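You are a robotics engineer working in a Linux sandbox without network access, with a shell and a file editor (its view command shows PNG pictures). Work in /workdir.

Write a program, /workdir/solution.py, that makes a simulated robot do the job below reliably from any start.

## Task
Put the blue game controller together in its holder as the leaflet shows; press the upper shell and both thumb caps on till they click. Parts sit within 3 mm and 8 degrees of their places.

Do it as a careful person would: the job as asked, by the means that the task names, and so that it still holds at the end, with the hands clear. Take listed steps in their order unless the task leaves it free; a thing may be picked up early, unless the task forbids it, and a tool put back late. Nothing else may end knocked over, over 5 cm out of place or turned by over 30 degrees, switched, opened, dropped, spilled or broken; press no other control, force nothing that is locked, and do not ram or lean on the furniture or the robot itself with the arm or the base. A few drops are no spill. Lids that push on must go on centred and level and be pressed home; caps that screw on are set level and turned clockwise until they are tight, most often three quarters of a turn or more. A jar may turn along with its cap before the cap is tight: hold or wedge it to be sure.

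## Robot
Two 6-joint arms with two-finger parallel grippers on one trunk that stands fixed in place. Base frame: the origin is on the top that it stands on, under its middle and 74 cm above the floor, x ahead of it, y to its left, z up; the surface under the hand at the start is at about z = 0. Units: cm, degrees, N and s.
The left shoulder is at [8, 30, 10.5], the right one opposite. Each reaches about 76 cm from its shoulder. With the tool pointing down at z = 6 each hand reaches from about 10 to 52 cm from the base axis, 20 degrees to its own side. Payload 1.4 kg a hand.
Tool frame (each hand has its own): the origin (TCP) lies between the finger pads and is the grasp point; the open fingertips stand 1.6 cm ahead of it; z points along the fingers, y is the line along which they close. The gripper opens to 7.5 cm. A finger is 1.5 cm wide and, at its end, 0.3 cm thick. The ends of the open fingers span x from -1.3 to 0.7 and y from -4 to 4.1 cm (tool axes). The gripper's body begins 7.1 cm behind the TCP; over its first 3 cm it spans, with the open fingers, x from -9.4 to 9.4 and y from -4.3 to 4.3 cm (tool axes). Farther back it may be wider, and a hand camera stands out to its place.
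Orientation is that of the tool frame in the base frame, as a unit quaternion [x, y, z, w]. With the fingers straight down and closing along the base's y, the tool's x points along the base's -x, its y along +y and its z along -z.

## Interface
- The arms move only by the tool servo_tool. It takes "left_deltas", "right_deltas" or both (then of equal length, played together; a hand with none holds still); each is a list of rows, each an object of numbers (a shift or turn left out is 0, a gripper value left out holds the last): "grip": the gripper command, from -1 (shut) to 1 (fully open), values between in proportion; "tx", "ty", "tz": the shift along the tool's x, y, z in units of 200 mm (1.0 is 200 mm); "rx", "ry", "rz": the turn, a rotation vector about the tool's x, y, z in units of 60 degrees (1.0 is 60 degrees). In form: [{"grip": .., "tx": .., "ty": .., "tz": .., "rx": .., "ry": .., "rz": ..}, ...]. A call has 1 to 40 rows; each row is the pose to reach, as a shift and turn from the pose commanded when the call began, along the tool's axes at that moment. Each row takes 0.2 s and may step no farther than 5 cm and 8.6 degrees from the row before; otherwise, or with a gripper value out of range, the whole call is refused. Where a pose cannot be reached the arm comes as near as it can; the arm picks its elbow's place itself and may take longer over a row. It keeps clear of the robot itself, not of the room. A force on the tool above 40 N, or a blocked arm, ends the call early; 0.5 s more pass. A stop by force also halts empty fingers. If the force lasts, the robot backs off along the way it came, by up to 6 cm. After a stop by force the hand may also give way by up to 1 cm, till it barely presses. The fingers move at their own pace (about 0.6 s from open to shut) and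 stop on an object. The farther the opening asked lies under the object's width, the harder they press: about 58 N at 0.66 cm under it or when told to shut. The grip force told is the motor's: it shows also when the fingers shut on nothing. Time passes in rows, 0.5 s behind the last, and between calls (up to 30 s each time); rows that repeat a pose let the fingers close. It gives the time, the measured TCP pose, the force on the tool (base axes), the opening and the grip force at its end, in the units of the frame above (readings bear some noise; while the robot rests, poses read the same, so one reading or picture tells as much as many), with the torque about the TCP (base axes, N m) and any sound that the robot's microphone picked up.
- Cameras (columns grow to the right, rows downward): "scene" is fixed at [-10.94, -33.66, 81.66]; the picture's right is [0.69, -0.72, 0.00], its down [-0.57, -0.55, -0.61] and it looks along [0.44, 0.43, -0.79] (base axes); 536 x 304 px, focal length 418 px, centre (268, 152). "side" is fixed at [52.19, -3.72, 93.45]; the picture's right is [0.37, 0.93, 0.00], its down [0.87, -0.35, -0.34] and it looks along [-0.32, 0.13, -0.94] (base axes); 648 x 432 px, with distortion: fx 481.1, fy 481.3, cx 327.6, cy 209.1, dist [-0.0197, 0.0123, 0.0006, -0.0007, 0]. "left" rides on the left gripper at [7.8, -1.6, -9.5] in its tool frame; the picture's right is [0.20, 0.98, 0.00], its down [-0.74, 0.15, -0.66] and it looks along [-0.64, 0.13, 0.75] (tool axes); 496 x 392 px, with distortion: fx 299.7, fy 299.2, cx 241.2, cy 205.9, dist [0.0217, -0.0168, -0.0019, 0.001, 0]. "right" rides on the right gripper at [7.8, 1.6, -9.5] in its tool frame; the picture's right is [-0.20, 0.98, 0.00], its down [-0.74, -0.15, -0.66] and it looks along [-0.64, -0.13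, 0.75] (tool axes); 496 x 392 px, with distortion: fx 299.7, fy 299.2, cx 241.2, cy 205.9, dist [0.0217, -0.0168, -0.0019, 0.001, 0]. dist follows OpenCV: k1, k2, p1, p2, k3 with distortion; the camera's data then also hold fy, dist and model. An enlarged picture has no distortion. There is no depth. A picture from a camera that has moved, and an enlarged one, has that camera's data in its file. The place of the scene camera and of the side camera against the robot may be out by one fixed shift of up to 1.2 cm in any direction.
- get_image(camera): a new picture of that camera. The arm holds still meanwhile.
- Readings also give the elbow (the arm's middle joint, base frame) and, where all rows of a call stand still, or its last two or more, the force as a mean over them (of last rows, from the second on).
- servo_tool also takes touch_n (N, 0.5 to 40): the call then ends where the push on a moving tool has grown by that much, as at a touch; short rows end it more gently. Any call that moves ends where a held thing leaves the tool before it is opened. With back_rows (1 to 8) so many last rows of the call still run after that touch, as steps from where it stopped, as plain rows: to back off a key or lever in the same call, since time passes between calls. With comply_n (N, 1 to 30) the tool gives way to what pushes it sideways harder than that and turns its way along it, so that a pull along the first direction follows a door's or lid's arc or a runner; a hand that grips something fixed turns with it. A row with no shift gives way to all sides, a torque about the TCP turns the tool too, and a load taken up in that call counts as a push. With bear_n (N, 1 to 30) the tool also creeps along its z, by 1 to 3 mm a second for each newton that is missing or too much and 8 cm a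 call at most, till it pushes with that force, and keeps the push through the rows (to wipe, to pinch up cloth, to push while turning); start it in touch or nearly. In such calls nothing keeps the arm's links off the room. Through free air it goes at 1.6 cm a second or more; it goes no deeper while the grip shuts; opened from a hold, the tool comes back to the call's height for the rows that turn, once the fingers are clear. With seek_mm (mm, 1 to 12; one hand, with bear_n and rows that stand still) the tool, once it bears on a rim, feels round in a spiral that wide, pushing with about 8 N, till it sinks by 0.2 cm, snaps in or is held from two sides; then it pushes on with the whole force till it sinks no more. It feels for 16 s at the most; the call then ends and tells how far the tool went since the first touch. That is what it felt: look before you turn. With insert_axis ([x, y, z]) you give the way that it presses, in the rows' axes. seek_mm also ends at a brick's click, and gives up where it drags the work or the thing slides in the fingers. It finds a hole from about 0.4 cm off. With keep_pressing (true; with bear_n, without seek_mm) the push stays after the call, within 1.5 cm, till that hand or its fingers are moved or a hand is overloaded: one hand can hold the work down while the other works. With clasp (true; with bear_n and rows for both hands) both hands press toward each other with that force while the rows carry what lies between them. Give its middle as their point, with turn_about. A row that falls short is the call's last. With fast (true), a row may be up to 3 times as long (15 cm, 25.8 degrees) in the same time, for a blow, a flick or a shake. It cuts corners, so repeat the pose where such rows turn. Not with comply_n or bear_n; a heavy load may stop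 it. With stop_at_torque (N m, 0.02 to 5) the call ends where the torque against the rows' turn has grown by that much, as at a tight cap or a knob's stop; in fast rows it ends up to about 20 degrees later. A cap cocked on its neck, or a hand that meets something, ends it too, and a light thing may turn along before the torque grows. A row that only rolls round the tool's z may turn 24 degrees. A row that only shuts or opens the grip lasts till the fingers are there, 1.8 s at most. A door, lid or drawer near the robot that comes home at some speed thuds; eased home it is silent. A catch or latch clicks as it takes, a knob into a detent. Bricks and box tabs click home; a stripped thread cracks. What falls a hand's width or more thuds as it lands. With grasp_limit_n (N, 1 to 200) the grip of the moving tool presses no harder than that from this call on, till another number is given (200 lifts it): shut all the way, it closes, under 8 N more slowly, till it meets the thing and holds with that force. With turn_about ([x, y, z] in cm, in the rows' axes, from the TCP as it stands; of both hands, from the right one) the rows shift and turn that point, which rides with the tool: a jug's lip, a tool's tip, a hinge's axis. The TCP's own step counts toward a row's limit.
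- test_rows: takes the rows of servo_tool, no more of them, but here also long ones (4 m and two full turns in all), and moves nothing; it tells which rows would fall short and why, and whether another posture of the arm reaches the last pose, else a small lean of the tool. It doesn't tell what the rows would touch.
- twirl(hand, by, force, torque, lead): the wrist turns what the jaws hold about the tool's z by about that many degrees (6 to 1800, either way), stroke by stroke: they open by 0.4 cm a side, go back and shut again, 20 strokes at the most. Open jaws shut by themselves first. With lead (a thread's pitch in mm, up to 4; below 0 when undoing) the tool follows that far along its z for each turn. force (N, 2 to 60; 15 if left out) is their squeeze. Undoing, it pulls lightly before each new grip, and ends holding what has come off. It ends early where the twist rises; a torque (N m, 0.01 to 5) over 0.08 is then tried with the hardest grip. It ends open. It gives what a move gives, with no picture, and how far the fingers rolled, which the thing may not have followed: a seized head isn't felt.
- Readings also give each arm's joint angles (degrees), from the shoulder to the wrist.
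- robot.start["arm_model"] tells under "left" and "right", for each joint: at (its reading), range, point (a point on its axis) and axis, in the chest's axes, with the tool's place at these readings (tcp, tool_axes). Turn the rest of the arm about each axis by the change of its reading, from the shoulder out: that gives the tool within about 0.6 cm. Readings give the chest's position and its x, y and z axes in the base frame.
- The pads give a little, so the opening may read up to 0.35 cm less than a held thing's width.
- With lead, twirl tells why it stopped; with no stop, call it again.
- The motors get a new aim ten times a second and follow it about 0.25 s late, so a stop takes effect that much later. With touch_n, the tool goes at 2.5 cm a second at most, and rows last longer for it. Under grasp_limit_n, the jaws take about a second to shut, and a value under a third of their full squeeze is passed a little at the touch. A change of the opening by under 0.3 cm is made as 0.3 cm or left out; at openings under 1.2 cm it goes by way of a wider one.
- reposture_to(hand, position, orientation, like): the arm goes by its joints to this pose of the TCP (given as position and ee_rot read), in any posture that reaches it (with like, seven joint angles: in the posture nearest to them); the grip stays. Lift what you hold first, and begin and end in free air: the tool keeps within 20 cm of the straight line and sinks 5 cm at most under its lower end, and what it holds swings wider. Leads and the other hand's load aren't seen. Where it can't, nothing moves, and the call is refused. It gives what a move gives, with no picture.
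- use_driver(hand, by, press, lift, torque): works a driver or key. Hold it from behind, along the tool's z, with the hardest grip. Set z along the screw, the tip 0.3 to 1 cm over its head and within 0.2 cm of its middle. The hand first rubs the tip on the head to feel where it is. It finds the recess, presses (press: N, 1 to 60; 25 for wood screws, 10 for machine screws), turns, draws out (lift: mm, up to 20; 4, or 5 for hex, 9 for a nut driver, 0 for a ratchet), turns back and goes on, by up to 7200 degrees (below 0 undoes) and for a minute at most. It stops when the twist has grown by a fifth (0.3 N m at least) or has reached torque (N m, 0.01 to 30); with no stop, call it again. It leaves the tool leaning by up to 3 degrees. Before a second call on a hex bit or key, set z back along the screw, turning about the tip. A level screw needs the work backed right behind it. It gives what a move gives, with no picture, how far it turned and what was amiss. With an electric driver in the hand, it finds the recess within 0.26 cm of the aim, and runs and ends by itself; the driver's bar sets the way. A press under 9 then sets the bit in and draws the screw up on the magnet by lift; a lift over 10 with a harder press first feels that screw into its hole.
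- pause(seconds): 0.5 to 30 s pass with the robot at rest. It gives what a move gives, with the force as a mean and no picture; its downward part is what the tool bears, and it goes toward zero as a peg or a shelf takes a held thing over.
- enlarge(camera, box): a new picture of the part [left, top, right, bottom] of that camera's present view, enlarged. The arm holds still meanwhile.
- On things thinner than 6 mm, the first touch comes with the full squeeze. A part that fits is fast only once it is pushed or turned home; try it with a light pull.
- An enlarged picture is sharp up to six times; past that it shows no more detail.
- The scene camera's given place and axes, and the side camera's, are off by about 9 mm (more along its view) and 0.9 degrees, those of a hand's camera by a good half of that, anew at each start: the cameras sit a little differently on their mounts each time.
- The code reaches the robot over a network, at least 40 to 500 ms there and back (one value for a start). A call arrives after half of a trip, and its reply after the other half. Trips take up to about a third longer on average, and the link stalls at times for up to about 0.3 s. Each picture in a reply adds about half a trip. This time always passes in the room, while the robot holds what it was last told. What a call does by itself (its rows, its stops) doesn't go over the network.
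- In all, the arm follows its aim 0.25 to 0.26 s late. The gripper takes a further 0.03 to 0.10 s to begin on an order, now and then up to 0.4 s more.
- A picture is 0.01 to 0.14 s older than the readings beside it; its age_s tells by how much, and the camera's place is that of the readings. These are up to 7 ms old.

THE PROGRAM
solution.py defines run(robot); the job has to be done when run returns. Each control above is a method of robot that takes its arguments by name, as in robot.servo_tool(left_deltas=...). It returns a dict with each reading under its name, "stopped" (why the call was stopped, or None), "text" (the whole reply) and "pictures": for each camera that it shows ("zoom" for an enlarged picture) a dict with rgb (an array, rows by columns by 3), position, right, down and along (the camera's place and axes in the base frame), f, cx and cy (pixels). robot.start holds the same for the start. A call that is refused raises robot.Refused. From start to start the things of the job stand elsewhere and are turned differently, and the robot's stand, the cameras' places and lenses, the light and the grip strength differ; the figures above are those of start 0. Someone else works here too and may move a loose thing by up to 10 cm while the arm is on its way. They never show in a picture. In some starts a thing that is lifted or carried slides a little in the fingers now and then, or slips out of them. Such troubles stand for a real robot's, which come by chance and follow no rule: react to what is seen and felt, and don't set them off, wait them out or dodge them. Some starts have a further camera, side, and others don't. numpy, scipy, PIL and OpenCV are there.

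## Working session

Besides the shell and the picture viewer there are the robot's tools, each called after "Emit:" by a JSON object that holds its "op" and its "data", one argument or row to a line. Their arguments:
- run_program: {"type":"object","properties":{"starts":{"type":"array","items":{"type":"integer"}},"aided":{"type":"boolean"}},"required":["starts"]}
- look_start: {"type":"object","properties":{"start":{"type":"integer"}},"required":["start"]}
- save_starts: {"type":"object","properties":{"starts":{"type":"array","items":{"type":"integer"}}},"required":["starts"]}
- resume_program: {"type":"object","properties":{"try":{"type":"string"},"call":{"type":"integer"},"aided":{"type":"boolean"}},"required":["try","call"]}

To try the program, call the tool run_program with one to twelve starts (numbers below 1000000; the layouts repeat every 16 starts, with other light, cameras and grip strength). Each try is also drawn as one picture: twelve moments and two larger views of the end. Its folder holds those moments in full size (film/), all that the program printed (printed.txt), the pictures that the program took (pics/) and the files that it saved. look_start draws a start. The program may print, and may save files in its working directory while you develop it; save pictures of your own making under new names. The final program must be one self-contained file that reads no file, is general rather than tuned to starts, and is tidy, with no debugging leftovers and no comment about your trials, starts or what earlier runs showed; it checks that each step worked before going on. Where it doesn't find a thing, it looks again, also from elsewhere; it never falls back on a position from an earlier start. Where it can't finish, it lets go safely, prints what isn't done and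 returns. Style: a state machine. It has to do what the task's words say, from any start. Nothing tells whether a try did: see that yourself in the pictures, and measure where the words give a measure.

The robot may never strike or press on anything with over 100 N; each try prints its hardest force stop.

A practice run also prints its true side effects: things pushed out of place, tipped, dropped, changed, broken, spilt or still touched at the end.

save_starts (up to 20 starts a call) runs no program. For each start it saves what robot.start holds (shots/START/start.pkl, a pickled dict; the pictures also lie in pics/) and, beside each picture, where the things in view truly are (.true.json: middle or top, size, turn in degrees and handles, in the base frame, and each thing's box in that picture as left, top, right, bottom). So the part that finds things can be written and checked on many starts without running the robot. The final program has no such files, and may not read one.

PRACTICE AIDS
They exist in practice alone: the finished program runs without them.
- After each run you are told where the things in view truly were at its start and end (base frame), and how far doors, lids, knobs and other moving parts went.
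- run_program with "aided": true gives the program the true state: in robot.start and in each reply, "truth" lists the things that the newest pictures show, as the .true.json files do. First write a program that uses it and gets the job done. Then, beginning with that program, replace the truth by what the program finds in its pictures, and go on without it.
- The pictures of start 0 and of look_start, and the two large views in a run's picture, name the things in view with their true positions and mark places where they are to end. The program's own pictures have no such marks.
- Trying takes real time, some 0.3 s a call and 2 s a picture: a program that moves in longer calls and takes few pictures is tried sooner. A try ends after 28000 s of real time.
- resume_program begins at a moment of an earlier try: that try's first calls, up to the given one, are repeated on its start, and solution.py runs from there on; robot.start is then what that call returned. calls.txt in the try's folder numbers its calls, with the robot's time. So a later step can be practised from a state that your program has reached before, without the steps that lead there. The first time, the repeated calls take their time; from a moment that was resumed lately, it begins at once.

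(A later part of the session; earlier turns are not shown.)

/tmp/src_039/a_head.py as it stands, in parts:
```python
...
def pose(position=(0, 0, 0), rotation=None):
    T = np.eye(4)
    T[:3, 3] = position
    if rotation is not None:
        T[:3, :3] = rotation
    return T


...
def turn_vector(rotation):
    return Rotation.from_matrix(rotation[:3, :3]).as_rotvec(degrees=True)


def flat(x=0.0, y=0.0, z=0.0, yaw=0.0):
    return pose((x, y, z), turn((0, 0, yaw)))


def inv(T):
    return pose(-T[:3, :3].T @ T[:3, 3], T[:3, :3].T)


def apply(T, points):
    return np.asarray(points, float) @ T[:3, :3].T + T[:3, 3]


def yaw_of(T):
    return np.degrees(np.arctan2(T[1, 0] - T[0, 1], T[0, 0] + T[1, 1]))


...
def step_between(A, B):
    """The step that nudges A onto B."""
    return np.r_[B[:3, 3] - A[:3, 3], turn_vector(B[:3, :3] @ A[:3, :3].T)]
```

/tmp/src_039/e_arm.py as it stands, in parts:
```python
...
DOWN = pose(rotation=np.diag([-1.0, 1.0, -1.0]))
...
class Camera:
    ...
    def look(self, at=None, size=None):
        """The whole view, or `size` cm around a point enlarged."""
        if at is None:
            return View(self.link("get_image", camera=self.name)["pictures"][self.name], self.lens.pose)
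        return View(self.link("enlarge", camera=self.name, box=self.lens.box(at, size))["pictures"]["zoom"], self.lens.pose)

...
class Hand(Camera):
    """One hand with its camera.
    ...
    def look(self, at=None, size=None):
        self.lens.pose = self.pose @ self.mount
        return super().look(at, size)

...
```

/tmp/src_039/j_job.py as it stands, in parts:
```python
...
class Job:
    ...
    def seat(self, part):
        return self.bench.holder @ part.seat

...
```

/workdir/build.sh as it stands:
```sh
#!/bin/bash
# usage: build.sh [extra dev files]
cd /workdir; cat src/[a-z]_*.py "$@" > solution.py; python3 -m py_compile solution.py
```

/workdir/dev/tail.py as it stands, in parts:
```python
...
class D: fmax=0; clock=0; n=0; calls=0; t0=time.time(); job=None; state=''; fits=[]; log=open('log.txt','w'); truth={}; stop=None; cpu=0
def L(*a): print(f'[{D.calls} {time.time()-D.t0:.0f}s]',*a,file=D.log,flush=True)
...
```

Emit:
{"op": "run_program", "data": {
  "starts": [34,40,41,47,43,44,45,46,50,56,57,63],
  "aided": false
}}

```text
start 34: the program ran to its end; ended at 624 s after 563 calls; force stops 0; side effects: none; picture: runs/039_start34/film.png
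truly, at the start (base frame, cm): red rumble motor middle [23.5, 9.4, 1.2], turned -37.0 degrees; yellow rumble motor middle [25.0, 32.5, 1.2], turned -89.0 degrees; battery pack middle [19.9, 22.9, 0.6], turned -139.0 degrees; controller board middle [39.6, 34.1, 2.3], turned -41.0 degrees; cross key middle [9.8, 9.2, 0.9], turned -68.0 degrees; orange key row middle [19.5, -15.7, 0.9], turned 168.0 degrees; upper controller shell middle [31.6, -10.4, 1.0], turned -72.0 degrees; thumb cap middle [18.0, -8.5, 0.9], turned -147.0 degrees; thumb cap middle [20.3, 15.4, 0.9], turned -114.0 degrees; small board rest middle [39.8, 28.8, 0.7], turned -109.0 degrees; keypad board middle [42.0, -35.0, 2.4], turned -90.0 degrees; key switch middle [27.8, -30.5, 0.8], turned -90.0 degrees; key switch middle [28.2, -25.5, 0.8], turned -90.0 degrees; key switch middle [22.4, -30.5, 0.8], turned -90.0 degrees; key switch middle [22.0, -25.5, 0.8], turned -90.0 degrees; lower controller shell middle [31.8, 12.0, 1.7], turned -90.0 degrees
truly, at the end (base frame, cm): red rumble motor middle [29.4, 17.9, 2.1], turned -39.0 degrees; yellow rumble motor middle [29.3, 6.0, 2.1], turned -163.0 degrees; battery pack middle [33.5, 11.9, 1.5], turned 89.0 degrees; controller board middle [33.4, 11.9, 3.2], turned -90.0 degrees; cross key middle [32.6, 11.9, 3.2], turned 0.0 degrees; orange key row middle [34.9, 11.9, 3.2], turned -90.0 degrees; upper controller shell middle [31.8, 11.9, 2.8], turned -90.0 degrees; thumb cap middle [33.5, 16.9, 4.3], turned -163.0 degrees; thumb cap middle [33.4, 6.9, 4.3], turned -99.0 degrees; small board rest middle [39.8, 28.8, 0.7], turned -109.0 degrees; keypad board middle [42.0, -35.0, 2.4], turned -90.0 degrees; key switch middle [27.8, -30.5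, 0.8], turned -90.0 degrees; key switch middle [28.2, -25.5, 0.8], turned -90.0 degrees; key switch middle [22.4, -30.5, 0.8], turned -90.0 degrees; key switch middle [22.0, -25.5, 0.8], turned -90.0 degrees; lower controller shell middle [31.8, 11.9, 1.7], turned -90.0 degrees
the controller is assembled

start 40: the program ran to its end; ended at 645 s after 534 calls; force stops 0; side effects: none; picture: runs/039_start40/film.png
truly, at the start (base frame, cm): red rumble motor middle [31.7, 0.2, 1.2], turned 5.0 degrees; yellow rumble motor middle [26.0, 32.3, 1.2], turned -80.0 degrees; battery pack middle [34.9, 25.9, 0.6], turned 16.0 degrees; controller board middle [15.0, 24.5, 1.1], turned 93.0 degrees; cross key middle [16.0, 6.4, 0.9], turned -84.0 degrees; orange key row middle [13.9, -9.3, 0.9], turned 161.0 degrees; upper controller shell middle [33.2, -17.4, 1.0], turned -5.0 degrees; thumb cap middle [45.5, 5.5, 0.9], turned -147.0 degrees; thumb cap middle [44.0, 11.3, 0.9], turned -25.0 degrees; small board rest middle [41.5, 31.0, 0.7], turned -90.0 degrees; keypad board middle [42.0, -35.0, 2.4], turned -90.0 degrees; long board rest middle [42.0, -35.0, 0.7], turned -90.0 degrees; key switch middle [27.8, -30.5, 0.8], turned -90.0 degrees; key switch middle [28.2, -25.5, 0.8], turned -90.0 degrees; key switch middle [28.2, -35.5, 0.8], turned -90.0 degrees; key switch middle [22.4, -30.5, 0.8], turned -90.0 degrees
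truly, at the end (base frame, cm): red rumble motor middle [29.4, 17.9, 2.1], turned 68.0 degrees; yellow rumble motor middle [29.2, 6.0, 2.1], turned -136.0 degrees; battery pack middle [33.5, 11.9, 1.5], turned -90.0 degrees; controller board middle [33.5, 11.9, 3.2], turned -90.0 degrees; cross key middle [32.6, 11.9, 3.2], turned 0.0 degrees; orange key row middle [34.9, 11.9, 3.2], turned 90.0 degrees; upper controller shell middle [31.7, 11.9, 2.8], turned -90.0 degrees; thumb cap middle [33.4, 6.9, 4.3], turned -41.0 degrees; thumb cap middle [33.5, 16.9, 4.3], turned 50.0 degrees; small board rest middle [41.5, 31.0, 0.7], turned -90.0 degrees; keypad board middle [42.0, -35.0, 2.4], turned -90.0 degrees; long board rest middle [42.0, -35.0, 0.7], turned -90.0 degrees; key switch middle [27.8, -30.5, 0.8], turned -90.0 degrees; key switch middle [28.2, -25.5, 0.8], turned -90.0 degrees; key switch middle [28.2, -35.5, 0.8], turned -90.0 degrees; key switch middle [22.4, -30.5, 0.8], turned -90.0 degrees
the controller is assembled

start 41: the program ran to its end; ended at 652 s after 528 calls; force stops 0; side effects: none; picture: runs/039_start41/film.png
truly, at the start (base frame, cm): red rumble motor middle [38.8, 36.4, 1.2], turned 155.0 degrees; yellow rumble motor middle [49.4, 15.3, 1.2], turned -8.0 degrees; battery pack middle [46.4, 25.4, 0.6], turned 115.0 degrees; controller board middle [20.9, 25.8, 1.1], turned -4.0 degrees; cross key middle [38.9, 29.6, 0.9], turned -44.0 degrees; orange key row middle [11.5, 5.1, 0.9], turned 11.0 degrees; upper controller shell middle [34.2, -4.0, 1.0], turned 31.0 degrees; thumb cap middle [46.9, -11.2, 0.9], turned 75.0 degrees; thumb cap middle [24.7, 18.3, 0.9], turned -88.0 degrees; keypad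 board middle [47.0, -30.0, 2.4], turned -90.0 degrees; key switch middle [33.2, -30.5, 0.8], turned -90.0 degrees; key switch middle [32.8, -25.5, 0.8], turned -90.0 degrees; small board rest middle [46.5, 36.0, 0.7], turned -90.0 degrees; key switch middle [33.2, -20.5, 0.8], turned -90.0 degrees; lower controller shell middle [36.8, 17.0, 1.7], turned -90.0 degrees; key switch middle [27.0, -30.5, 0.8], turned -90.0 degrees
truly, at the end (base frame, cm): red rumble motor middle [34.3, 22.8, 2.1], turned 141.0 degrees; battery pack middle [38.4, 16.9, 1.5], turned 90.0 degrees; controller board middle [38.4, 16.9, 3.2], turned -91.0 degrees; cross key middle [37.6, 16.9, 3.2], turned -1.0 degrees; orange key row middle [39.9, 16.9, 3.2], turned 89.0 degrees; upper controller shell middle [36.7, 16.9, 2.8], turned -90.0 degrees; thumb cap middle [38.4, 11.9, 4.3], turned 163.0 degrees; thumb cap middle [38.5, 21.9, 4.3], turned -59.0 degrees; keypad board middle [47.0, -30.0, 2.4], turned -90.0 degrees; key switch middle [33.2, -30.5, 0.8], turned -90.0 degrees; small board rest middle [46.5, 36.0, 0.7], turned -90.0 degrees; key switch middle [32.8, -25.5, 0.8], turned -90.0 degrees; key switch middle [33.2, -20.5, 0.8], turned -90.0 degrees; lower controller shell middle [36.7, 16.9, 1.7], turned -90.0 degrees; key switch middle [27.0, -30.5, 0.8], turned -90.0 degrees; key switch middle [27.4, -25.5, 0.8], turned -90.0 degrees
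the controller is assembled

start 47: the program ran to its end; ended at 683 s after 692 calls; force stops 0; side effects: none; picture: runs/039_start47/film.png
truly, at the start (base frame, cm): red rumble motor middle [25.1, 12.7, 1.2], turned 132.0 degrees; yellow rumble motor middle [25.4, 1.3, 1.2], turned -96.0 degrees; battery pack middle [58.7, 39.5, 0.6], turned 100.0 degrees; controller board middle [37.7, 33.9, 1.1], turned 164.0 degrees; cross key middle [18.6, -11.1, 0.9], turned -39.0 degrees; orange key row middle [15.0, 2.5, 0.9], turned -106.0 degrees; upper controller shell middle [40.0, -10.1, 1.0], turned -90.0 degrees; thumb cap middle [20.3, 5.7, 0.9], turned -108.0 degrees; thumb cap middle [51.2, -12.6, 0.9], turned 27.0 degrees; small board rest middle [46.5, 31.0, 0.7], turned -90.0 degrees; key switch middle [32.8, -30.5, 0.8], turned -90.0 degrees; key switch middle [33.2, -25.5, 0.8], turned -90.0 degrees; keypad board middle [47.0, -35.0, 2.4], turned -90.0 degrees; key switch middle [33.2, -35.5, 0.8], turned -90.0 degrees; long board rest middle [47.0, -35.0, 0.7], turned -90.0 degrees; key switch middle [27.4, -30.5, 0.8], turned -90.0 degrees
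truly, at the end (base frame, cm): red rumble motor middle [34.3, 17.9, 2.1], turned 148.0 degrees; controller board middle [38.5, 12.0, 3.2], turned -90.0 degrees; cross key middle [37.7, 12.0, 3.2], turned 90.0 degrees; orange key row middle [40.0, 12.0, 3.2], turned -90.0 degrees; upper controller shell middle [36.8, 12.0, 2.8], turned -90.0 degrees; thumb cap middle [38.5, 17.0, 4.3], turned -78.0 degrees; thumb cap middle [38.5, 7.0, 4.3], turned 133.0 degrees; small board rest middle [46.5, 31.0, 0.7], turned -90.0 degrees; key switch middle [32.8, -30.5, 0.8], turned -90.0 degrees; keypad board middle [47.0, -35.0, 2.4], turned -90.0 degrees; key switch middle [33.2, -25.5, 0.8], turned -90.0 degrees; key switch middle [33.2, -35.5, 0.8], turned -90.0 degrees; key switch middle [27.4, -30.5, 0.8], turned -90.0 degrees; key switch middle [27.0, -25.5, 0.8], turned -90.0 degrees; key switch middle [27.0, -35.5, 0.8], turned -90.0 degrees; lower controller shell middle [36.8, 12.0, 1.7], turned -90.0 degrees
upper shell: the upper shell has gone from under the hand
the controller is assembled

start 43: the program ran to its end; ended at 828 s after 601 calls; force stops 0; side effects: none; picture: runs/039_start43/film.png
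truly, at the start (base frame, cm): red rumble motor middle [13.5, 57.3, 1.2], turned -106.0 degrees; yellow rumble motor middle [38.7, 54.0, 1.2], turned 92.0 degrees; battery pack middle [21.2, 47.1, 0.6], turned -157.0 degrees; controller board middle [33.4, 65.6, 1.1], turned -143.0 degrees; cross key middle [27.4, 34.0, 0.9], turned 126.0 degrees; orange key row middle [17.7, 20.7, 0.9], turned 35.0 degrees; upper controller shell middle [36.4, 18.0, 1.0], turned 150.0 degrees; thumb cap middle [49.8, 46.8, 0.9], turned 6.0 degrees; thumb cap middle [17.9, 37.5, 0.9], turned -47.0 degrees; keypad case middle [36.2, -20.0, 1.0], turned -90.0 degrees; keypad battery middle [46.5, -43.5, 0.5], turned -90.0 degrees; keypad cover middle [27.0, -20.0, 0.6], turned -90.0 degrees; small board rest middle [40.3, 62.3, 0.7], turned -72.0 degrees; leaflet middle [63.6, -20.0, 13.3], turned -90.0 degrees; key switch middle [33.2, -5.5, 0.8], turned -90.0 degrees; keypad board middle [47.0, -5.0, 2.4], turned -90.0 degrees
truly, at the end (base frame, cm): red rumble motor middle [34.4, 47.9, 2.1], turned -151.0 degrees; yellow rumble motor middle [34.3, 36.1, 2.1], turned 48.0 degrees; battery pack middle [38.5, 42.1, 1.5], turned 90.0 degrees; controller board middle [38.5, 42.0, 3.2], turned -90.0 degrees; cross key middle [37.7, 42.0, 3.2], turned 90.0 degrees; orange key row middle [39.9, 42.0, 3.2], turned 90.0 degrees; upper controller shell middle [36.8, 42.0, 2.8], turned -90.0 degrees; thumb cap middle [38.5, 47.0, 4.3], turned -10.0 degrees; thumb cap middle [38.5, 37.0, 4.3], turned -122.0 degrees; keypad case middle [36.2, -20.0, 1.0], turned -90.0 degrees; keypad battery middle [46.5, -43.5, 0.5], turned -90.0 degrees; keypad cover middle [27.0, -20.0, 0.6], turned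 -90.0 degrees; small board rest middle [40.3, 62.2, 0.7], turned -71.0 degrees; leaflet middle [63.6, -20.0, 13.3], turned -90.0 degrees; key switch middle [33.2, -5.5, 0.8], turned -90.0 degrees; keypad board middle [47.0, -5.0, 2.4], turned -90.0 degrees
yellow motor: it has shifted in the fingers
the controller is assembled

start 44: the program ran to its end; ended at 1239 s after 1266 calls; force stops 8, the hardest at 41 N; side effects: none; picture: runs/039_start44/film.png
truly, at the start (base frame, cm): red rumble motor middle [18.1, -6.0, 1.2], turned -178.0 degrees; yellow rumble motor middle [26.5, 13.9, 1.2], turned 137.0 degrees; battery pack middle [35.7, 36.7, 0.6], turned -159.0 degrees; controller board middle [20.3, 24.5, 1.1], turned -92.0 degrees; cross key middle [45.9, 5.8, 0.9], turned 115.0 degrees; orange key row middle [22.2, -12.5, 0.9], turned 6.0 degrees; upper controller shell middle [40.4, -9.4, 1.0], turned 88.0 degrees; thumb cap middle [27.0, -7.3, 0.9], turned -56.0 degrees; thumb cap middle [49.7, 11.4, 0.9], turned -116.0 degrees; small board rest middle [46.5, 31.0, 0.7], turned -90.0 degrees; key switch middle [32.8, -30.5, 0.8], turned -90.0 degrees; keypad board middle [47.0, -35.0, 2.4], turned -90.0 degrees; key switch middle [33.2, -25.5, 0.8], turned -90.0 degrees; key switch middle [33.2, -35.5, 0.8], turned -90.0 degrees; long board rest middle [47.0, -35.0, 0.7], turned -90.0 degrees; key switch middle [27.4, -30.5, 0.8], turned -90.0 degrees
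truly, at the end (base frame, cm): controller board middle [38.5, 11.8, 3.2], turned -90.0 degrees; cross key middle [37.7, 11.9, 3.2], turned 180.0 degrees; orange key row middle [39.9, 11.9, 3.2], turned 90.0 degrees; upper controller shell middle [36.8, 11.9, 2.8], turned -90.0 degrees; thumb cap middle [38.5, 16.8, 4.3], turned -110.0 degrees; thumb cap middle [38.5, 6.8, 4.3], turned -11.0 degrees; small board rest middle [46.5, 31.0, 0.7], turned -90.0 degrees; keypad board middle [47.0, -35.0, 2.4], turned -90.0 degrees; key switch middle [32.8, -30.5, 0.8], turned -90.0 degrees; key switch middle [33.2, -25.5, 0.8], turned -90.0 degrees; key switch middle [33.2, -35.5, 0.8], turned -90.0 degrees; key switch middle [27.4, -30.5, 0.8], turned -90.0 degrees; key switch middle [27.0, -25.5, 0.8], turned -90.0 degrees; key switch middle [27.0, -35.5, 0.8], turned -90.0 degrees; lower controller shell middle [36.8, 11.9, 1.7], turned -91.0 degrees; keypad case middle [36.2, -50.0, 1.0], turned -90.0 degrees
right thumb cap: it doesn't click
right thumb cap: it doesn't click
right thumb cap: it doesn't click
right thumb cap: it doesn't click
the controller is assembled

start 45: the program ran to its end; ended at 637 s after 476 calls; force stops 0; side effects: none; picture: runs/039_start45/film.png
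truly, at the start (base frame, cm): red rumble motor middle [28.4, 47.9, 1.2], turned 146.0 degrees; yellow rumble motor middle [16.1, 45.5, 1.2], turned 161.0 degrees; battery pack middle [16.8, 38.8, 0.6], turned -160.0 degrees; controller board middle [33.9, 35.9, 1.1], turned -171.0 degrees; cross key middle [27.1, 14.1, 0.9], turned 20.0 degrees; orange key row middle [24.8, 24.4, 0.9], turned 169.0 degrees; upper controller shell middle [30.1, -0.5, 1.0], turned -117.0 degrees; thumb cap middle [16.7, 17.0, 0.9], turned -53.0 degrees; thumb cap middle [26.2, 19.6, 0.9], turned -64.0 degrees; keypad board middle [47.0, -25.0, 2.4], turned -90.0 degrees; lower controller shell middle [36.8, 22.0, 1.7], turned -90.0 degrees; long board rest middle [47.0, -25.0, 0.7], turned -90.0 degrees; keypad case middle [36.2, -40.0, 1.0], turned -90.0 degrees; small board rest middle [46.5, 41.0, 0.7], turned -90.0 degrees; key switch middle [33.2, -15.5, 0.8], turned -90.0 degrees; key switch middle [27.0, -15.5, 0.8], turned -90.0 degrees
truly, at the end (base frame, cm): red rumble motor middle [34.3, 27.9, 2.1], turned 180.0 degrees; battery pack middle [38.5, 21.9, 1.5], turned 90.0 degrees; controller board middle [38.5, 21.9, 3.2], turned -90.0 degrees; cross key middle [37.7, 21.9, 3.2], turned 90.0 degrees; orange key row middle [39.9, 21.9, 3.2], turned 90.0 degrees; upper controller shell middle [36.8, 21.9, 2.8], turned -90.0 degrees; thumb cap middle [38.5, 26.9, 4.3], turned -22.0 degrees; thumb cap middle [38.5, 16.9, 4.3], turned -63.0 degrees; keypad board middle [47.0, -25.0, 2.4], turned -90.0 degrees; lower controller shell middle [36.8, 22.0, 1.7], turned -90.0 degrees; long board rest middle [47.0, -25.0, 0.7], turned -90.0 degrees; keypad case middle [36.2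, -40.0, 1.0], turned -90.0 degrees; small board rest middle [46.5, 41.0, 0.7], turned -90.0 degrees; key switch middle [33.2, -15.5, 0.8], turned -90.0 degrees; key switch middle [27.0, -15.5, 0.8], turned -90.0 degrees; leaflet middle [62.3, 19.9, 13.3], turned -89.0 degrees
the controller is assembled

start 46: the program ran to its end; ended at 635 s after 592 calls; force stops 0; side effects: none; picture: runs/039_start46/film.png
truly, at the start (base frame, cm): red rumble motor middle [23.6, 7.5, 1.2], turned 67.0 degrees; yellow rumble motor middle [28.5, 33.9, 1.2], turned -85.0 degrees; battery pack middle [17.2, 17.7, 0.6], turned -85.0 degrees; controller board middle [37.7, 30.8, 1.1], turned -180.0 degrees; cross key middle [14.5, 1.6, 0.9], turned -145.0 degrees; orange key row middle [45.6, 7.5, 0.9], turned 1.0 degrees; upper controller shell middle [38.6, -7.8, 1.0], turned 89.0 degrees; thumb cap middle [29.3, -4.7, 0.9], turned 112.0 degrees; thumb cap middle [23.9, 0.6, 0.9], turned -120.0 degrees; keypad board middle [47.0, -30.0, 2.4], turned -90.0 degrees; key switch middle [33.2, -30.5, 0.8], turned -90.0 degrees; long board rest middle [47.0, -30.0, 0.7], turned -90.0 degrees; small board rest middle [46.5, 36.0, 0.7], turned -90.0 degrees; lower controller shell middle [36.8, 17.0, 1.7], turned -90.0 degrees; key switch middle [27.4, -25.5, 0.8], turned -90.0 degrees; keypad case middle [36.2, -45.0, 1.0], turned -90.0 degrees
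truly, at the end (base frame, cm): red rumble motor middle [34.4, 22.9, 2.1], turned 116.0 degrees; yellow rumble motor middle [34.3, 11.0, 2.1], turned -100.0 degrees; battery pack middle [38.5, 17.0, 1.5], turned 90.0 degrees; controller board middle [38.5, 16.9, 3.2], turned -90.0 degrees; cross key middle [37.7, 16.9, 3.2], turned 179.0 degrees; orange key row middle [39.9, 16.9, 3.2], turned -91.0 degrees; upper controller shell middle [36.8, 16.9, 2.8], turned -90.0 degrees; thumb cap middle [38.5, 11.9, 4.3], turned -143.0 degrees; thumb cap middle [38.5, 21.9, 4.3], turned -59.0 degrees; keypad board middle [47.0, -30.0, 2.4], turned -90.0 degrees; key switch middle [33.2, -30.5, 0.8], turned -90.0 degrees; long board rest middle [47.0, -30.0, 0.7], turned -90.0 degrees; small board rest middle [46.5, 36.0, 0.7], turned -90.0 degrees; lower controller shell middle [36.8, 16.9, 1.7], turned -90.0 degrees; key switch middle [27.4, -25.5, 0.8], turned -90.0 degrees; keypad case middle [36.2, -45.0, 1.0], turned -90.0 degrees
battery: the battery isn't where it was seen
the controller is assembled

start 50: the program ran to its end; ended at 645 s after 574 calls; force stops 0; side effects: none; picture: runs/039_start50/film.png
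truly, at the start (base frame, cm): red rumble motor middle [23.5, 9.4, 1.2], turned -37.0 degrees; yellow rumble motor middle [25.0, 32.5, 1.2], turned -89.0 degrees; battery pack middle [19.9, 22.9, 0.6], turned -139.0 degrees; controller board middle [39.6, 34.1, 2.3], turned -41.0 degrees; cross key middle [9.8, 9.2, 0.9], turned -68.0 degrees; orange key row middle [19.5, -15.7, 0.9], turned 168.0 degrees; upper controller shell middle [31.6, -10.4, 1.0], turned -72.0 degrees; thumb cap middle [18.0, -8.5, 0.9], turned -147.0 degrees; thumb cap middle [20.3, 15.4, 0.9], turned -114.0 degrees; small board rest middle [39.8, 28.8, 0.7], turned -109.0 degrees; keypad board middle [42.0, -35.0, 2.4], turned -90.0 degrees; long board rest middle [42.0, -35.0, 0.7], turned -90.0 degrees; key switch middle [27.8, -30.5, 0.8], turned -90.0 degrees; key switch middle [28.2, -25.5, 0.8], turned -90.0 degrees; key switch middle [28.2, -35.5, 0.8], turned -90.0 degrees; key switch middle [22.4, -30.5, 0.8], turned -90.0 degrees
truly, at the end (base frame, cm): red rumble motor middle [29.2, 18.0, 2.1], turned -33.0 degrees; yellow rumble motor middle [29.2, 6.1, 2.1], turned -164.0 degrees; battery pack middle [33.5, 12.1, 1.5], turned 89.0 degrees; controller board middle [33.5, 12.0, 3.2], turned -91.0 degrees; cross key middle [32.6, 12.1, 3.2], turned -1.0 degrees; orange key row middle [34.9, 12.0, 3.2], turned -91.0 degrees; upper controller shell middle [31.7, 12.0, 2.8], turned -90.0 degrees; thumb cap middle [33.5, 17.0, 4.3], turned -163.0 degrees; thumb cap middle [33.4, 7.0, 4.3], turned -98.0 degrees; small board rest middle [39.8, 28.8, 0.7], turned -109.0 degrees; keypad board middle [42.0, -35.0, 2.4], turned -90.0 degrees; long board rest middle [42.0, -35.0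, 0.7], turned -90.0 degrees; key switch middle [27.8, -30.5, 0.8], turned -90.0 degrees; key switch middle [28.2, -25.5, 0.8], turned -90.0 degrees; key switch middle [28.2, -35.5, 0.8], turned -90.0 degrees; key switch middle [22.4, -30.5, 0.8], turned -90.0 degrees
the controller is assembled

start 56: the program ran to its end; ended at 938 s after 615 calls; force stops 0; side effects: none; picture: runs/039_start56/film.png
truly, at the start (base frame, cm): red rumble motor middle [31.7, 0.2, 1.2], turned 5.0 degrees; yellow rumble motor middle [26.0, 32.3, 1.2], turned -80.0 degrees; battery pack middle [34.9, 25.9, 0.6], turned 16.0 degrees; controller board middle [15.0, 24.5, 1.1], turned 93.0 degrees; cross key middle [16.0, 6.4, 0.9], turned -84.0 degrees; orange key row middle [13.9, -9.3, 0.9], turned 161.0 degrees; upper controller shell middle [33.2, -17.4, 1.0], turned -5.0 degrees; thumb cap middle [45.5, 5.5, 0.9], turned -147.0 degrees; thumb cap middle [44.0, 11.3, 0.9], turned -25.0 degrees; small board rest middle [41.5, 31.0, 0.7], turned -90.0 degrees; keypad board middle [42.0, -35.0, 2.4], turned -90.0 degrees; lower controller shell middle [31.8, 12.0, 1.7], turned -90.0 degrees; keypad case middle [31.2, -50.0, 1.0], turned -90.0 degrees; leaflet middle [58.6, 12.0, 13.3], turned -90.0 degrees; leaflet middle [58.6, -50.0, 13.3], turned -90.0 degrees; thumb cap rest middle [44.0, -5.0, 0.7], turned -90.0 degrees
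truly, at the end (base frame, cm): controller board middle [33.5, 12.0, 3.2], turned -90.0 degrees; cross key middle [32.6, 12.1, 3.2], turned -1.0 degrees; orange key row middle [34.9, 12.0, 3.2], turned 90.0 degrees; upper controller shell middle [31.7, 12.1, 2.8], turned -90.0 degrees; thumb cap middle [33.4, 7.0, 4.3], turned -42.0 degrees; thumb cap middle [33.5, 17.0, 4.3], turned 19.0 degrees; small board rest middle [41.5, 31.0, 0.7], turned -90.0 degrees; keypad board middle [42.0, -35.0, 2.4], turned -90.0 degrees; lower controller shell middle [31.7, 12.1, 1.7], turned -90.0 degrees; keypad case middle [31.2, -50.0, 1.0], turned -90.0 degrees; leaflet middle [58.6, 12.0, 13.3], turned -90.0 degrees; leaflet middle [58.6, -50.0, 13.3], turned -90.0 degrees; thumb cap rest middle [44.0, -5.0, 0.7], turned -90.0 degrees
left thumb cap: it has shifted in the fingers
the controller is assembled

start 57: the program ran to its end; ended at 607 s after 598 calls; force stops 0; side effects: none; picture: runs/039_start57/film.png
truly, at the start (base frame, cm): red rumble motor middle [38.8, 36.4, 1.2], turned 155.0 degrees; yellow rumble motor middle [49.4, 15.3, 1.2], turned -8.0 degrees; battery pack middle [46.4, 25.4, 0.6], turned 115.0 degrees; controller board middle [20.9, 25.8, 1.1], turned -4.0 degrees; cross key middle [38.9, 29.6, 0.9], turned -44.0 degrees; orange key row middle [11.5, 5.1, 0.9], turned 11.0 degrees; upper controller shell middle [34.2, -4.0, 1.0], turned 31.0 degrees; thumb cap middle [46.9, -11.2, 0.9], turned 75.0 degrees; thumb cap middle [24.7, 18.3, 0.9], turned -88.0 degrees; keypad board middle [47.0, -30.0, 2.4], turned -90.0 degrees; key switch middle [33.2, -30.5, 0.8], turned -90.0 degrees; long board rest middle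 [47.0, -30.0, 0.7], turned -90.0 degrees; small board rest middle [46.5, 36.0, 0.7], turned -90.0 degrees; key switch middle [33.2, -20.5, 0.8], turned -90.0 degrees; lower controller shell middle [36.8, 17.0, 1.7], turned -90.0 degrees; key switch middle [27.4, -25.5, 0.8], turned -90.0 degrees
truly, at the end (base frame, cm): red rumble motor middle [34.3, 23.0, 2.1], turned 141.0 degrees; yellow rumble motor middle [34.4, 11.1, 2.1], turned 87.0 degrees; battery pack middle [38.5, 17.0, 1.5], turned 90.0 degrees; controller board middle [38.5, 17.0, 3.2], turned -90.0 degrees; cross key middle [37.7, 17.0, 3.2], turned 0.0 degrees; orange key row middle [39.9, 17.0, 3.2], turned 90.0 degrees; upper controller shell middle [36.8, 17.0, 2.8], turned -90.0 degrees; thumb cap middle [38.5, 12.0, 4.3], turned 165.0 degrees; thumb cap middle [38.5, 22.0, 4.3], turned -58.0 degrees; keypad board middle [47.0, -30.0, 2.4], turned -90.0 degrees; key switch middle [33.2, -30.5, 0.8], turned -90.0 degrees; long board rest middle [47.0, -30.0, 0.7], turned -90.0 degrees; small board rest middle [46.5, 36.0, 0.7], turned -90.0 degrees; key switch middle [33.2, -20.5, 0.8], turned -90.0 degrees; lower controller shell middle [36.8, 17.0, 1.7], turned -90.0 degrees; key switch middle [27.4, -25.5, 0.8], turned -90.0 degrees
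battery: stopped in row 1 (left hand): the held thing left the tool; the commanded pose is now the measured one
battery: slipped out of the fingers
board: stopped in row 6 (left hand): the held thing left the tool; the commanded pose is now the measured one
board: slipped out of the fingers
the controller is assembled

start 63: the program ran to its end; ended at 672 s after 694 calls; force stops 1, the hardest at 40 N; side effects: none; picture: runs/039_start63/film.png
truly, at the start (base frame, cm): red rumble motor middle [25.1, 12.7, 1.2], turned 132.0 degrees; yellow rumble motor middle [25.4, 1.3, 1.2], turned -96.0 degrees; battery pack middle [58.7, 39.5, 0.6], turned 100.0 degrees; controller board middle [37.7, 33.9, 1.1], turned 164.0 degrees; cross key middle [18.6, -11.1, 0.9], turned -39.0 degrees; orange key row middle [15.0, 2.5, 0.9], turned -106.0 degrees; upper controller shell middle [40.0, -10.1, 1.0], turned -90.0 degrees; thumb cap middle [20.3, 5.7, 0.9], turned -108.0 degrees; thumb cap middle [51.2, -12.6, 0.9], turned 27.0 degrees; small board rest middle [46.5, 31.0, 0.7], turned -90.0 degrees; key switch middle [32.8, -30.5, 0.8], turned -90.0 degrees; key switch middle [33.2, -25.5, 0.8], turned -90.0 degrees; keypad board middle [47.0, -35.0, 2.4], turned -90.0 degrees; key switch middle [33.2, -35.5, 0.8], turned -90.0 degrees; long board rest middle [47.0, -35.0, 0.7], turned -90.0 degrees; key switch middle [27.4, -30.5, 0.8], turned -90.0 degrees
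truly, at the end (base frame, cm): red rumble motor middle [34.3, 17.9, 2.1], turned 146.0 degrees; yellow rumble motor middle [34.3, 6.1, 2.1], turned -67.0 degrees; controller board middle [38.5, 11.9, 3.2], turned -89.0 degrees; cross key middle [37.8, 11.9, 3.2], turned 90.0 degrees; orange key row middle [40.0, 11.9, 3.2], turned -90.0 degrees; upper controller shell middle [36.8, 12.0, 2.8], turned -90.0 degrees; thumb cap middle [38.6, 6.9, 4.3], turned -53.0 degrees; thumb cap middle [38.5, 16.9, 4.3], turned 176.0 degrees; small board rest middle [46.5, 31.0, 0.7], turned -90.0 degrees; keypad board middle [47.0, -35.0, 2.4], turned -90.0 degrees; key switch middle [32.8, -30.5, 0.8], turned -90.0 degrees; key switch middle [33.2, -25.5, 0.8], turned -90.0 degrees; long board rest middle [47.0, -35.0, 0.7], turned -90.0 degrees; key switch middle [33.2, -35.5, 0.8], turned -90.0 degrees; key switch middle [27.4, -30.5, 0.8], turned -90.0 degrees; key switch middle [27.0, -25.5, 0.8], turned -90.0 degrees
the controller is assembled
```

```bash
cd /workdir; grep -h "leaflet" runs/039_*/log.txt | cut -c1-100; for d in runs/039_*; do echo $d $(grep -h "bore" $d/log.txt | awk '{print $4}' | tr '\n' ' '); done; grep -n "right thumb cap" runs/039_start44/log.txt | grep "==" | head -70 | cut -c1-80 | awk '{printf "%s %s %s | ", $1,$4,$2} END{print ""}'
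```

```text
[13 49s]   leaflet [ 0.19 17.67  0.    0.    0.    1.06]
[12 39s]   leaflet [ 0.29 17.59  0.    0.    0.    1.  ]
[13 48s]   leaflet [ 3.34 16.73  0.    0.    0.    0.79]
[15 55s]   leaflet [ 1.7  16.89  0.    0.    0.   -0.52]
[12 36s]   leaflet [ 0.5  17.46  0.    0.    0.    1.69]
[12 33s]   leaflet [ 2.42 16.43  0.    0.    0.    2.14]
[12 24s]   leaflet [ 0.36 17.64  0.    0.    0.    1.12]
[12 20s]   leaflet [-0.58 15.58  0.    0.    0.    0.2 ]
[15 35s]   leaflet [ 0.54 17.4   0.    0.    0.    1.91]
[12 34s]   leaflet [ 0.32 17.55  0.    0.    0.    1.02]
[12 20s]   leaflet [ 3.54 16.61  0.    0.    0.    0.42]
[12 19s]   leaflet [-0.6  15.58  0.    0.    0.    0.67]
runs/039_start34 17.5 14.3 14.6
runs/039_start40 20.1 18.9 20.5
runs/039_start41 19.6 17.3 9.9
runs/039_start43 23.4 16.4 16.3
runs/039_start44 22.5 13.0 36.7 38.0 37.6 37.7 36.5 36.0 35.9 36.7 36.7 23.6
runs/039_start45 22.7 13.7 23.0
runs/039_start46 22.3 22.1 20.4
runs/039_start47 23.0 19.5 11.8
runs/039_start50 26.7 19.9 19.8
runs/039_start56 21.3 21.4 18.1
runs/039_start57 23.7 24.6 21.5
runs/039_start63 24.6 19.6 35.3 23.1
403:[557 plan 889s] | 405:[557 approach 890s] | 408:[562 come_down 895s] | 412:[571 grasp 900s] | 414:[574 carry 903s] | 418:[578 insert 909s] | 434:[597 release 947s] | 435:[601 inspect 952s] | 439:[604 press 954s] | 444:[637 inspect 1027s] | 448:[640 press 1030s] | 450:[669 inspect 1107s] | 455:[672 recover 1109s] | 456:[678 plan 1112s] | 458:[678 approach 1113s] | 462:[684 come_down 1122s] | 466:[694 grasp 1128s] | 469:[697 set_aside 1133s] | 471:[707 plan 1142s] | 472:[707 review 1142s] | 473:[707 next_part 1142s] | 474:[707 plan 1142s] | 476:[707 approach 1142s] | 479:[712 come_down 1145s] | 483:[720 grasp 1149s] | 485:[723 carry 1153s] | 489:[727 insert 1157s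] | 505:[744 release 1179s] | 506:[748 inspect 1184s] | 510:[751 press 1187s] | 515:[784 inspect 1256s] | 519:[787 press 1259s] | 523:[817 inspect 1331s] | 528:[820 recover 1334s] | 529:[828 plan 1339s] | 531:[828 approach 1340s] | 535:[834 come_down 1348s] | 539:[843 grasp 1354s] | 542:[846 set_aside 1360s] | 544:[856 plan 1369s] | 545:[856 review 1369s] | 546:[856 next_part 1369s] | 547:[856 plan 1369s] | 549:[856 approach 1369s] | 552:[861 come_down 1371s] | 556:[871 grasp 1377s] | 558:[874 carry 1380s] | 562:[878 insert 1385s] | 578:[895 release 1405s] | 579:[899 inspect 1410s] | 583:[902 press 1412s] | 588:[936 inspect 1478s] | 592:[939 press 1480s] | 596:[967 inspect 1547s] | 601:[970 recover 1550s] | 602:[978 plan 1553s] | 604:[978 approach 1554s] | 608:[984 come_down 1562s] | 612:[991 grasp 1566s] | 615:[994 set_aside 1572s] | 617:[1004 plan 1581s] | 618:[1004 review 1581s] | 619:[1004 next_part 1581s] | 620:[1004 plan 1581s] | 622:[1004 approach 1581s] | 625:[1009 come_down 1583s] | 629:[1017 grasp 1587s] | 631:[1020 carry 1590s] | 635:[1024 insert 1595s] | 651:[1041 release 1616s] | 
```

```bash
cd /workdir && sed -n '418,456p' runs/039_start44/log.txt | sed 's/ err .*//; s/  */ /g' | cut -c1-200; echo ....; tail -32 runs/039_start44/log.txt | sed 's/ err .*//; s/  */ /g' | cut -c1-200; echo; grep -B8 -A22 "STOP" runs/039_start63/log.txt | sed 's/ err .*//; s/  */ /g' | cut -c1-200
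```

```text
[578 909s] == insert right thumb cap (t 0)
[582 917s] #254 fit_held assembly score 0.58 n 216 at [38.24 6.37 4.62] yaw -89.4 tilt 0.7 moved [-0.13 -0.02 0.18 0.32 0.08 0. ] 
[582 918s] #255 measure assembly score 0.71 n 479 at [36.46 11.31 -0.1 ] yaw -89.4 tilt 0.2 moved [-0. -0.05 -0.1 0.04 -0.19 -0.09] 
[582 918s] miss [-0.01 0.06 1.15 0.63 0.09 -0.01] F [-5.5 3.7 -0.7] grip [-0.05 -0.07 0.11 -0.06 0.73 0. ]
[585 921s] #256 fit_held assembly score 0.55 n 224 at [38.28 6.4 4.56] yaw -88.9 tilt 0.5 moved [-0.13 -0.03 0.2 -0.02 0.05 0. ] 
[585 922s] #257 measure assembly score 0.67 n 494 at [36.48 11.43 0.04] yaw -89.1 tilt 0.2 moved [ 0.02 0.07 0.04 -0.13 0.14 0.17] 
[585 922s] miss [-0.04 -0.04 0.94 0.41 0.24 0.17] F [ 0. -1.5 1.4] grip [-0.05 -0.08 0.12 -0.11 0.7 0. ]
[589 927s] #258 fit_held assembly score 0.55 n 212 at [38.35 6.23 4.1 ] yaw -89.2 tilt 0.5 moved [-0.13 -0.02 0.18 0.05 -0.02 0. ] 
[589 930s] #259 measure assembly score 0.73 n 434 at [36.54 11.37 -0.05] yaw -89.3 tilt 0.2 moved [ 0.09 0.01 -0.05 0.13 0.1 -0.04] 
[589 930s] miss [-0.01 -0.13 0.61 -0.28 -0.53 0.1 ] F [ 4.7 -3.2 7.6] grip [-0.05 -0.09 0.13 -0.09 0.75 0. ]
[593 936s] #260 fit_held assembly score 0.55 n 211 at [38.27 6.25 4.19] yaw -89.5 tilt 0.4 moved [-0.13 -0.02 0.18 0.02 0.05 -0. ] 
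[593 938s] #261 measure assembly score 0.74 n 463 at [36.46 11.39 0.01] yaw -89.1 tilt 0.1 moved [-0. 0.03 0.01 -0.03 -0.06 0.14] 
[593 938s] miss [-0.01 -0.15 0.62 -0.35 -0.18 -0.38] F [ 3.5 -1.3 6.1] grip [-0.05 -0.1 0.14 -0.14 0.78 0. ]
[597 945s] #262 fit_held assembly score 0.57 n 208 at [38.29 6.39 3.63] yaw -89.2 tilt 0.6 moved [-0.16 -0.03 0.21 -0.11 0.52 -0. ] 
[597 947s] #263 measure assembly score 0.78 n 437 at [36.47 11.38 0.01] yaw -89.2 tilt 0.1 moved [0.01 0.02 0.01 0.02 0.05 0.03] 
[597 947s] miss [ 0.02 0.01 0.03 -0.36 0.4 0.05] F [-0.9 -0.2 0.6] grip [-0.04 -0.11 0.14 -0.66 0.68 0. ]
[597 947s] == release right thumb cap (t 0)
[601 952s] == inspect right thumb cap (t 566)
[604 954s] #264 sight_seat assembly score 0.80 n 499 at [36.43 11.37 0.06] yaw -89.3 tilt 0.1 moved [-0.02 0.01 0.06 -0.03 -0.06 0.02] 
[604 954s] #265 sits left thumb cap score 0.66 n 238 at [38.49 6.44 3.24] yaw -89.3 tilt 0.5 moved [ 0.1 0.06 -0.15 0.19 0.44 -0. ] 
[604 954s] reckoned off [0.01 0.04 0.04] shift [-0.1 -0.02 0.19]
[604 954s] == press right thumb cap (t 0)
[609 958s] #266 sight_seat assembly score 0.49 n 597 at [36.71 11.57 0.14] yaw -89.4 tilt 0.3 moved [ 0.26 0.21 0.14 0.32 -0.07 -0.11] 
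[635 1024s] STOP stopped in row 2 (left hand): the force on the tool passed its limit at 40 N (the readings are from after the stop); the commanded pose is now the measured one
[635 1024s] SAYS ['stopped in row 2 (left hand): the force on the tool passed its limit at 40 N (the readings are from after the stop); the commanded pose is now the measured one']
[637 1027s] bore 36.7
[637 1027s] == inspect right thumb cap (t 609)
[640 1030s] #267 sight_seat assembly score 0.61 n 609 at [36.44 11.24 -0.01] yaw -89.2 tilt 0.2 moved [-0.02 -0.12 -0.01 -0.22 0.07 0.1 ] 
[640 1030s] #268 sits left thumb cap score 0.64 n 210 at [38.53 6.41 3.27] yaw -89.3 tilt 0.4 moved [ 0.14 0.03 -0.12 -0.09 0.41 -0. ] 
[640 1030s] reckoned off [ 0.07 -0.05 0.06] shift [-0.08 -0.08 0.18]
[640 1030s] == press right thumb cap (t 0)
[669 1107s] bore 38.0
[669 1107s] == inspect right thumb cap (t 652)
[672 1109s] #269 sight_seat assembly score 0.65 n 543 at [36.39 11.36 0.03] yaw -89.5 tilt 0.3 moved [-0.07 0.01 0.03 0.25 0.04 -0.26] 
[672 1109s] #270 sits left thumb cap score 0.67 n 242 at [38.56 6.4 3.17] yaw -89.3 tilt 1.4 moved [ 0.17 0.02 -0.22 1.38 0.01 0. ] 
[672 1109s] reckoned off [ 0.09 -0.08 -0. ] shift [-0.08 -0.07 0.21]
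[672 1109s] PRINT right thumb cap: it doesn't click
[672 1109s] == recover right thumb cap (t 0)
[678 1112s] == plan right thumb cap (t 0)
....
[1192 1850s] miss [-0. -0.21 0.61 -0.92 -0.44 -0.12] F [ 0.1 -1.1 3.1] grip [-0.04 0. 0.1 -0.66 0.27 -0. ]
[1196 1856s] #406 fit_held assembly score 0.55 n 214 at [38.2 6.27 4.2 ] yaw -89.4 tilt 0.4 moved [-0.14 -0.02 0.2 0.22 0.14 -0. ] 
[1196 1857s] #407 measure assembly score 0.74 n 465 at [36.47 11.38 0.02] yaw -89.2 tilt 0.1 moved [0.01 0.02 0.02 0.06 0.01 0.06] 
[1196 1857s] miss [-0.07 -0.11 0.61 -0.41 -0.1 -0.19] F [ 1.9 -1.7 3.5] grip [-0.04 -0.01 0.1 -0.79 0.5 -0. ]
[1200 1862s] #408 fit_held assembly score 0.58 n 207 at [38.22 6.41 3.73] yaw -89.2 tilt 0.8 moved [-0.17 -0.03 0.22 -0.1 0.39 -0. ] 
[1200 1863s] #409 measure assembly score 0.77 n 439 at [36.47 11.38 0.01] yaw -89.2 tilt 0.2 moved [ 0.02 0.02 0.01 -0.17 0.02 0.11] 
[1200 1863s] miss [-0.05 0.02 0.09 -0.45 0.4 -0.06] F [ 4.7 -3.1 0.5] grip [-0.04 -0.03 0.11 -1.19 0.4 0. ]
[1200 1863s] == release right thumb cap (t 0)
[1204 1869s] == inspect right thumb cap (t 1162)
[1207 1871s] #410 sight_seat assembly score 0.79 n 508 at [36.44 11.37 0.03] yaw -89.5 tilt 0.1 moved [-0.02 0.01 0.03 0.05 0.03 -0.22] 
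[1207 1871s] #411 sits left thumb cap score 0.63 n 240 at [38.44 6.45 3.25] yaw -89.3 tilt 0.5 moved [ 0.05 0.07 -0.14 -0.13 0.52 0. ] 
[1207 1871s] reckoned off [-0. 0.06 -0.02] shift [-0.06 -0.01 0.11]
[1207 1871s] == press right thumb cap (t 0)
[1212 1875s] #412 sight_seat assembly score 0.51 n 579 at [36.62 11.57 0.12] yaw -89.2 tilt 0.4 moved [0.16 0.22 0.12 0.34 0.29 0.1 ] 
[1238 1941s] STOP stopped in row 2 (left hand): the force on the tool passed its limit at 41 N (the readings are from after the stop); the commanded pose is now the measured one
[1238 1941s] SAYS ['stopped in row 2 (left hand): the force on the tool passed its limit at 41 N (the readings are from after the stop); the commanded pose is now the measured one']
[1240 1944s] bore 36.7
[1240 1944s] == inspect right thumb cap (t 1204)
[1243 1946s] #413 sight_seat assembly score 0.61 n 614 at [36.47 11.22 -0.01] yaw -89.3 tilt 0.3 moved [ 0.02 -0.14 -0.01 -0.15 -0.26 -0.01] 
[1243 1946s] #414 sits left thumb cap score 0.64 n 221 at [38.55 6.42 3.25] yaw -89.3 tilt 0.4 moved [ 0.16 0.04 -0.14 -0.11 0.37 -0. ] 
[1243 1946s] reckoned off [ 0.07 -0.05 0.07] shift [-0.09 -0.09 0.21]
[1243 1946s] == press right thumb cap (t 0)
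[1259 1976s] SAYS ['heard: snap']
[1261 1981s] bore 23.6
[1261 1981s] == inspect right thumb cap (t 1233)
[1264 1983s] #415 sight_seat assembly score 0.66 n 527 at [36.41 11.4 0. ] yaw -89.4 tilt 0.3 moved [-0.05 0.04 0. 0.31 -0.04 -0.11] 
[1264 1984s] #416 sits left thumb cap score 0.67 n 223 at [38.51 6.43 3.09] yaw -89.3 tilt 0.7 moved [ 0.12 0.05 -0.3 -0.14 0.67 0. ] 
[1264 1984s] reckoned off [ 0.04 -0.03 -0.07] shift [-0.09 -0.08 0.23]
[1264 1984s] == next_part right thumb cap (t 0)
[1264 1984s] == finish right thumb cap (t 0)
[1266 1986s] PRINT the controller is assembled
[1266 1986s] END

[629 982s] miss [ 0.06 0.04 -0.01 -0.17 0.1 -0.16] F [ 0.2 -0.5 0.9] grip [-0.05 0.12 0.03 -0.47 -0.13 0. ]
[629 982s] == release right thumb cap (t 0)
[633 987s] == inspect right thumb cap (t 595)
[636 990s] #259 sight_seat assembly score 0.81 n 493 at [36.31 11.6 0. ] yaw -90.6 tilt 0.1 moved [-0.02 0.04 0. -0.09 -0.03 -0.04] 
[636 990s] #260 sits left thumb cap score 0.67 n 231 at [38.23 6.6 3.26] yaw -90.5 tilt 0.9 moved [ 0.07 0.06 -0.13 -0.23 0.87 0. ] 
[636 990s] reckoned off [0. 0.04 0.02] shift [-0.09 -0.02 0.16]
[636 990s] == press right thumb cap (t 0)
[641 996s] #261 sight_seat assembly score 0.51 n 587 at [36.41 11.67 0.15] yaw -90.3 tilt 0.4 moved [0.08 0.11 0.15 0.18 0.34 0.25] 
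[666 1056s] STOP stopped in row 2 (left hand): the force on the tool passed its limit at 40 N (the readings are from after the stop); the commanded pose is now the measured one
[666 1056s] SAYS ['stopped in row 2 (left hand): the force on the tool passed its limit at 40 N (the readings are from after the stop); the commanded pose is now the measured one']
[668 1059s] bore 35.3
[668 1059s] == inspect right thumb cap (t 638)
[671 1062s] #262 sight_seat assembly score 0.64 n 600 at [36.3 11.46 0.01] yaw -90.6 tilt 0.2 moved [-0.03 -0.1 0.01 -0.02 -0.22 -0.05] 
[671 1062s] #263 sits left thumb cap score 0.67 n 210 at [38.37 6.6 3.27] yaw -90.5 tilt 0.6 moved [ 0.21 0.06 -0.12 -0.14 0.55 -0. ] 
[671 1062s] reckoned off [ 0.1 -0.06 0.15] shift [-0.11 -0.12 0.26]
[671 1062s] == press right thumb cap (t 0)
[687 1093s] SAYS ['heard: snap']
[689 1098s] bore 23.1
[689 1098s] == inspect right thumb cap (t 667)
[692 1101s] #264 sight_seat assembly score 0.65 n 575 at [36.32 11.52 0.03] yaw -90.7 tilt 0.0 moved [-0.01 -0.04 0.03 0.04 0.01 -0.17] 
[692 1101s] #265 sits left thumb cap score 0.69 n 222 at [38.34 6.6 3.12] yaw -90.5 tilt 0.7 moved [ 0.19 0.06 -0.27 -0.14 0.65 0. ] 
[692 1101s] reckoned off [ 0.08 -0.05 0.03] shift [-0.12 -0.11 0.3 ]
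[692 1101s] == next_part right thumb cap (t 0)
[692 1101s] == finish right thumb cap (t 0)
[694 1103s] PRINT the controller is assembled
[694 1103s] END
```

```bash
cd /workdir && ls runs/039_start44 | head -20; sed -n '608,640p' runs/039_start44/calls.txt | cut -c1-220; ls runs/039_start44/f | grep -E "^(264|265|266|267|268|269|270)_.*jpg"
```

```text
calls.txt
ck
f
film
film.png
log.txt
pics
post0678.jpg
post0826.jpg
post0976.jpg
post1123.jpg
printed.txt
solution.py
start.pkl
608 571.6 s get_image
609 571.7 s enlarge
610 576.8 s servo_tool
611 577.9 s servo_tool
612 578.7 s servo_tool
613 579.8 s servo_tool
614 581.0 s servo_tool
615 582.3 s servo_tool
616 583.7 s servo_tool
617 585.0 s servo_tool
618 586.4 s servo_tool
619 587.7 s servo_tool
620 589.1 s servo_tool
621 590.4 s servo_tool
622 591.8 s servo_tool
623 593.1 s servo_tool
624 594.5 s servo_tool
625 595.9 s servo_tool
626 597.2 s servo_tool
627 598.5 s servo_tool
628 599.5 s servo_tool
629 600.5 s servo_tool
630 601.4 s servo_tool
631 602.4 s servo_tool
632 603.3 s servo_tool
633 604.2 s servo_tool
634 605.2 s servo_tool
635 606.4 s servo_tool
636 607.4 s servo_tool
637 608.7 s servo_tool
638 610.2 s servo_tool
639 610.3 s get_image
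640 610.4 s enlarge
264_sight_seat_assembly_0.80.jpg
265_sits_left_thumb_cap_0.66.jpg
266_sight_seat_assembly_0.49.jpg
267_sight_seat_assembly_0.61.jpg
268_sits_left_thumb_cap_0.64.jpg
269_sight_seat_assembly_0.65.jpg
270_sits_left_thumb_cap_0.67.jpg
```

```bash
cd /workdir && cat > dev/pr.py <<'E'
_go=Hand.go
class PR: ims=[]; n=0
def go(s,goal,*a,**k):
    r=_go(s,goal,*a,**k)
    if sys._getframe(1).f_code.co_name=='press':
        job=D.job; seat=job.seat(job.part); PR.n+=1
        L('   P rel',step_between(seat,s.pose)[:3],'tilt',turn_vector(s.pose@inv(DOWN)@flat(yaw=-yaw_of(s.pose@inv(DOWN)))),'aim-read',step_between(s.read,s.aim)[:3],'F',s.force,'T',s.reply['left_ft_torque'],'w',s.opening)
        if PR.n%3==1:
            at=apply(seat,(0,0,1.7))
            PR.ims.append(np.vstack([cv2.resize(np.clip(255*(c.look(at,6).rgb[...,::-1]/255)**0.6,0,255).astype('u1'),(300,237)) for c in (s,*job.bench.cameras)]))
            cv2.imwrite('press.jpg',np.hstack(PR.ims[-7:]))
    return r
Hand.go=go
D.stop=lambda s,n: n=='inspect' and PR.n>0
E
echo "RESUME=('/workdir/runs/039_start44',604)" > /tmp/res.py; ./build.sh dev/tail.py dev/pr.py /tmp/res.py
```

```text
(no output)
```

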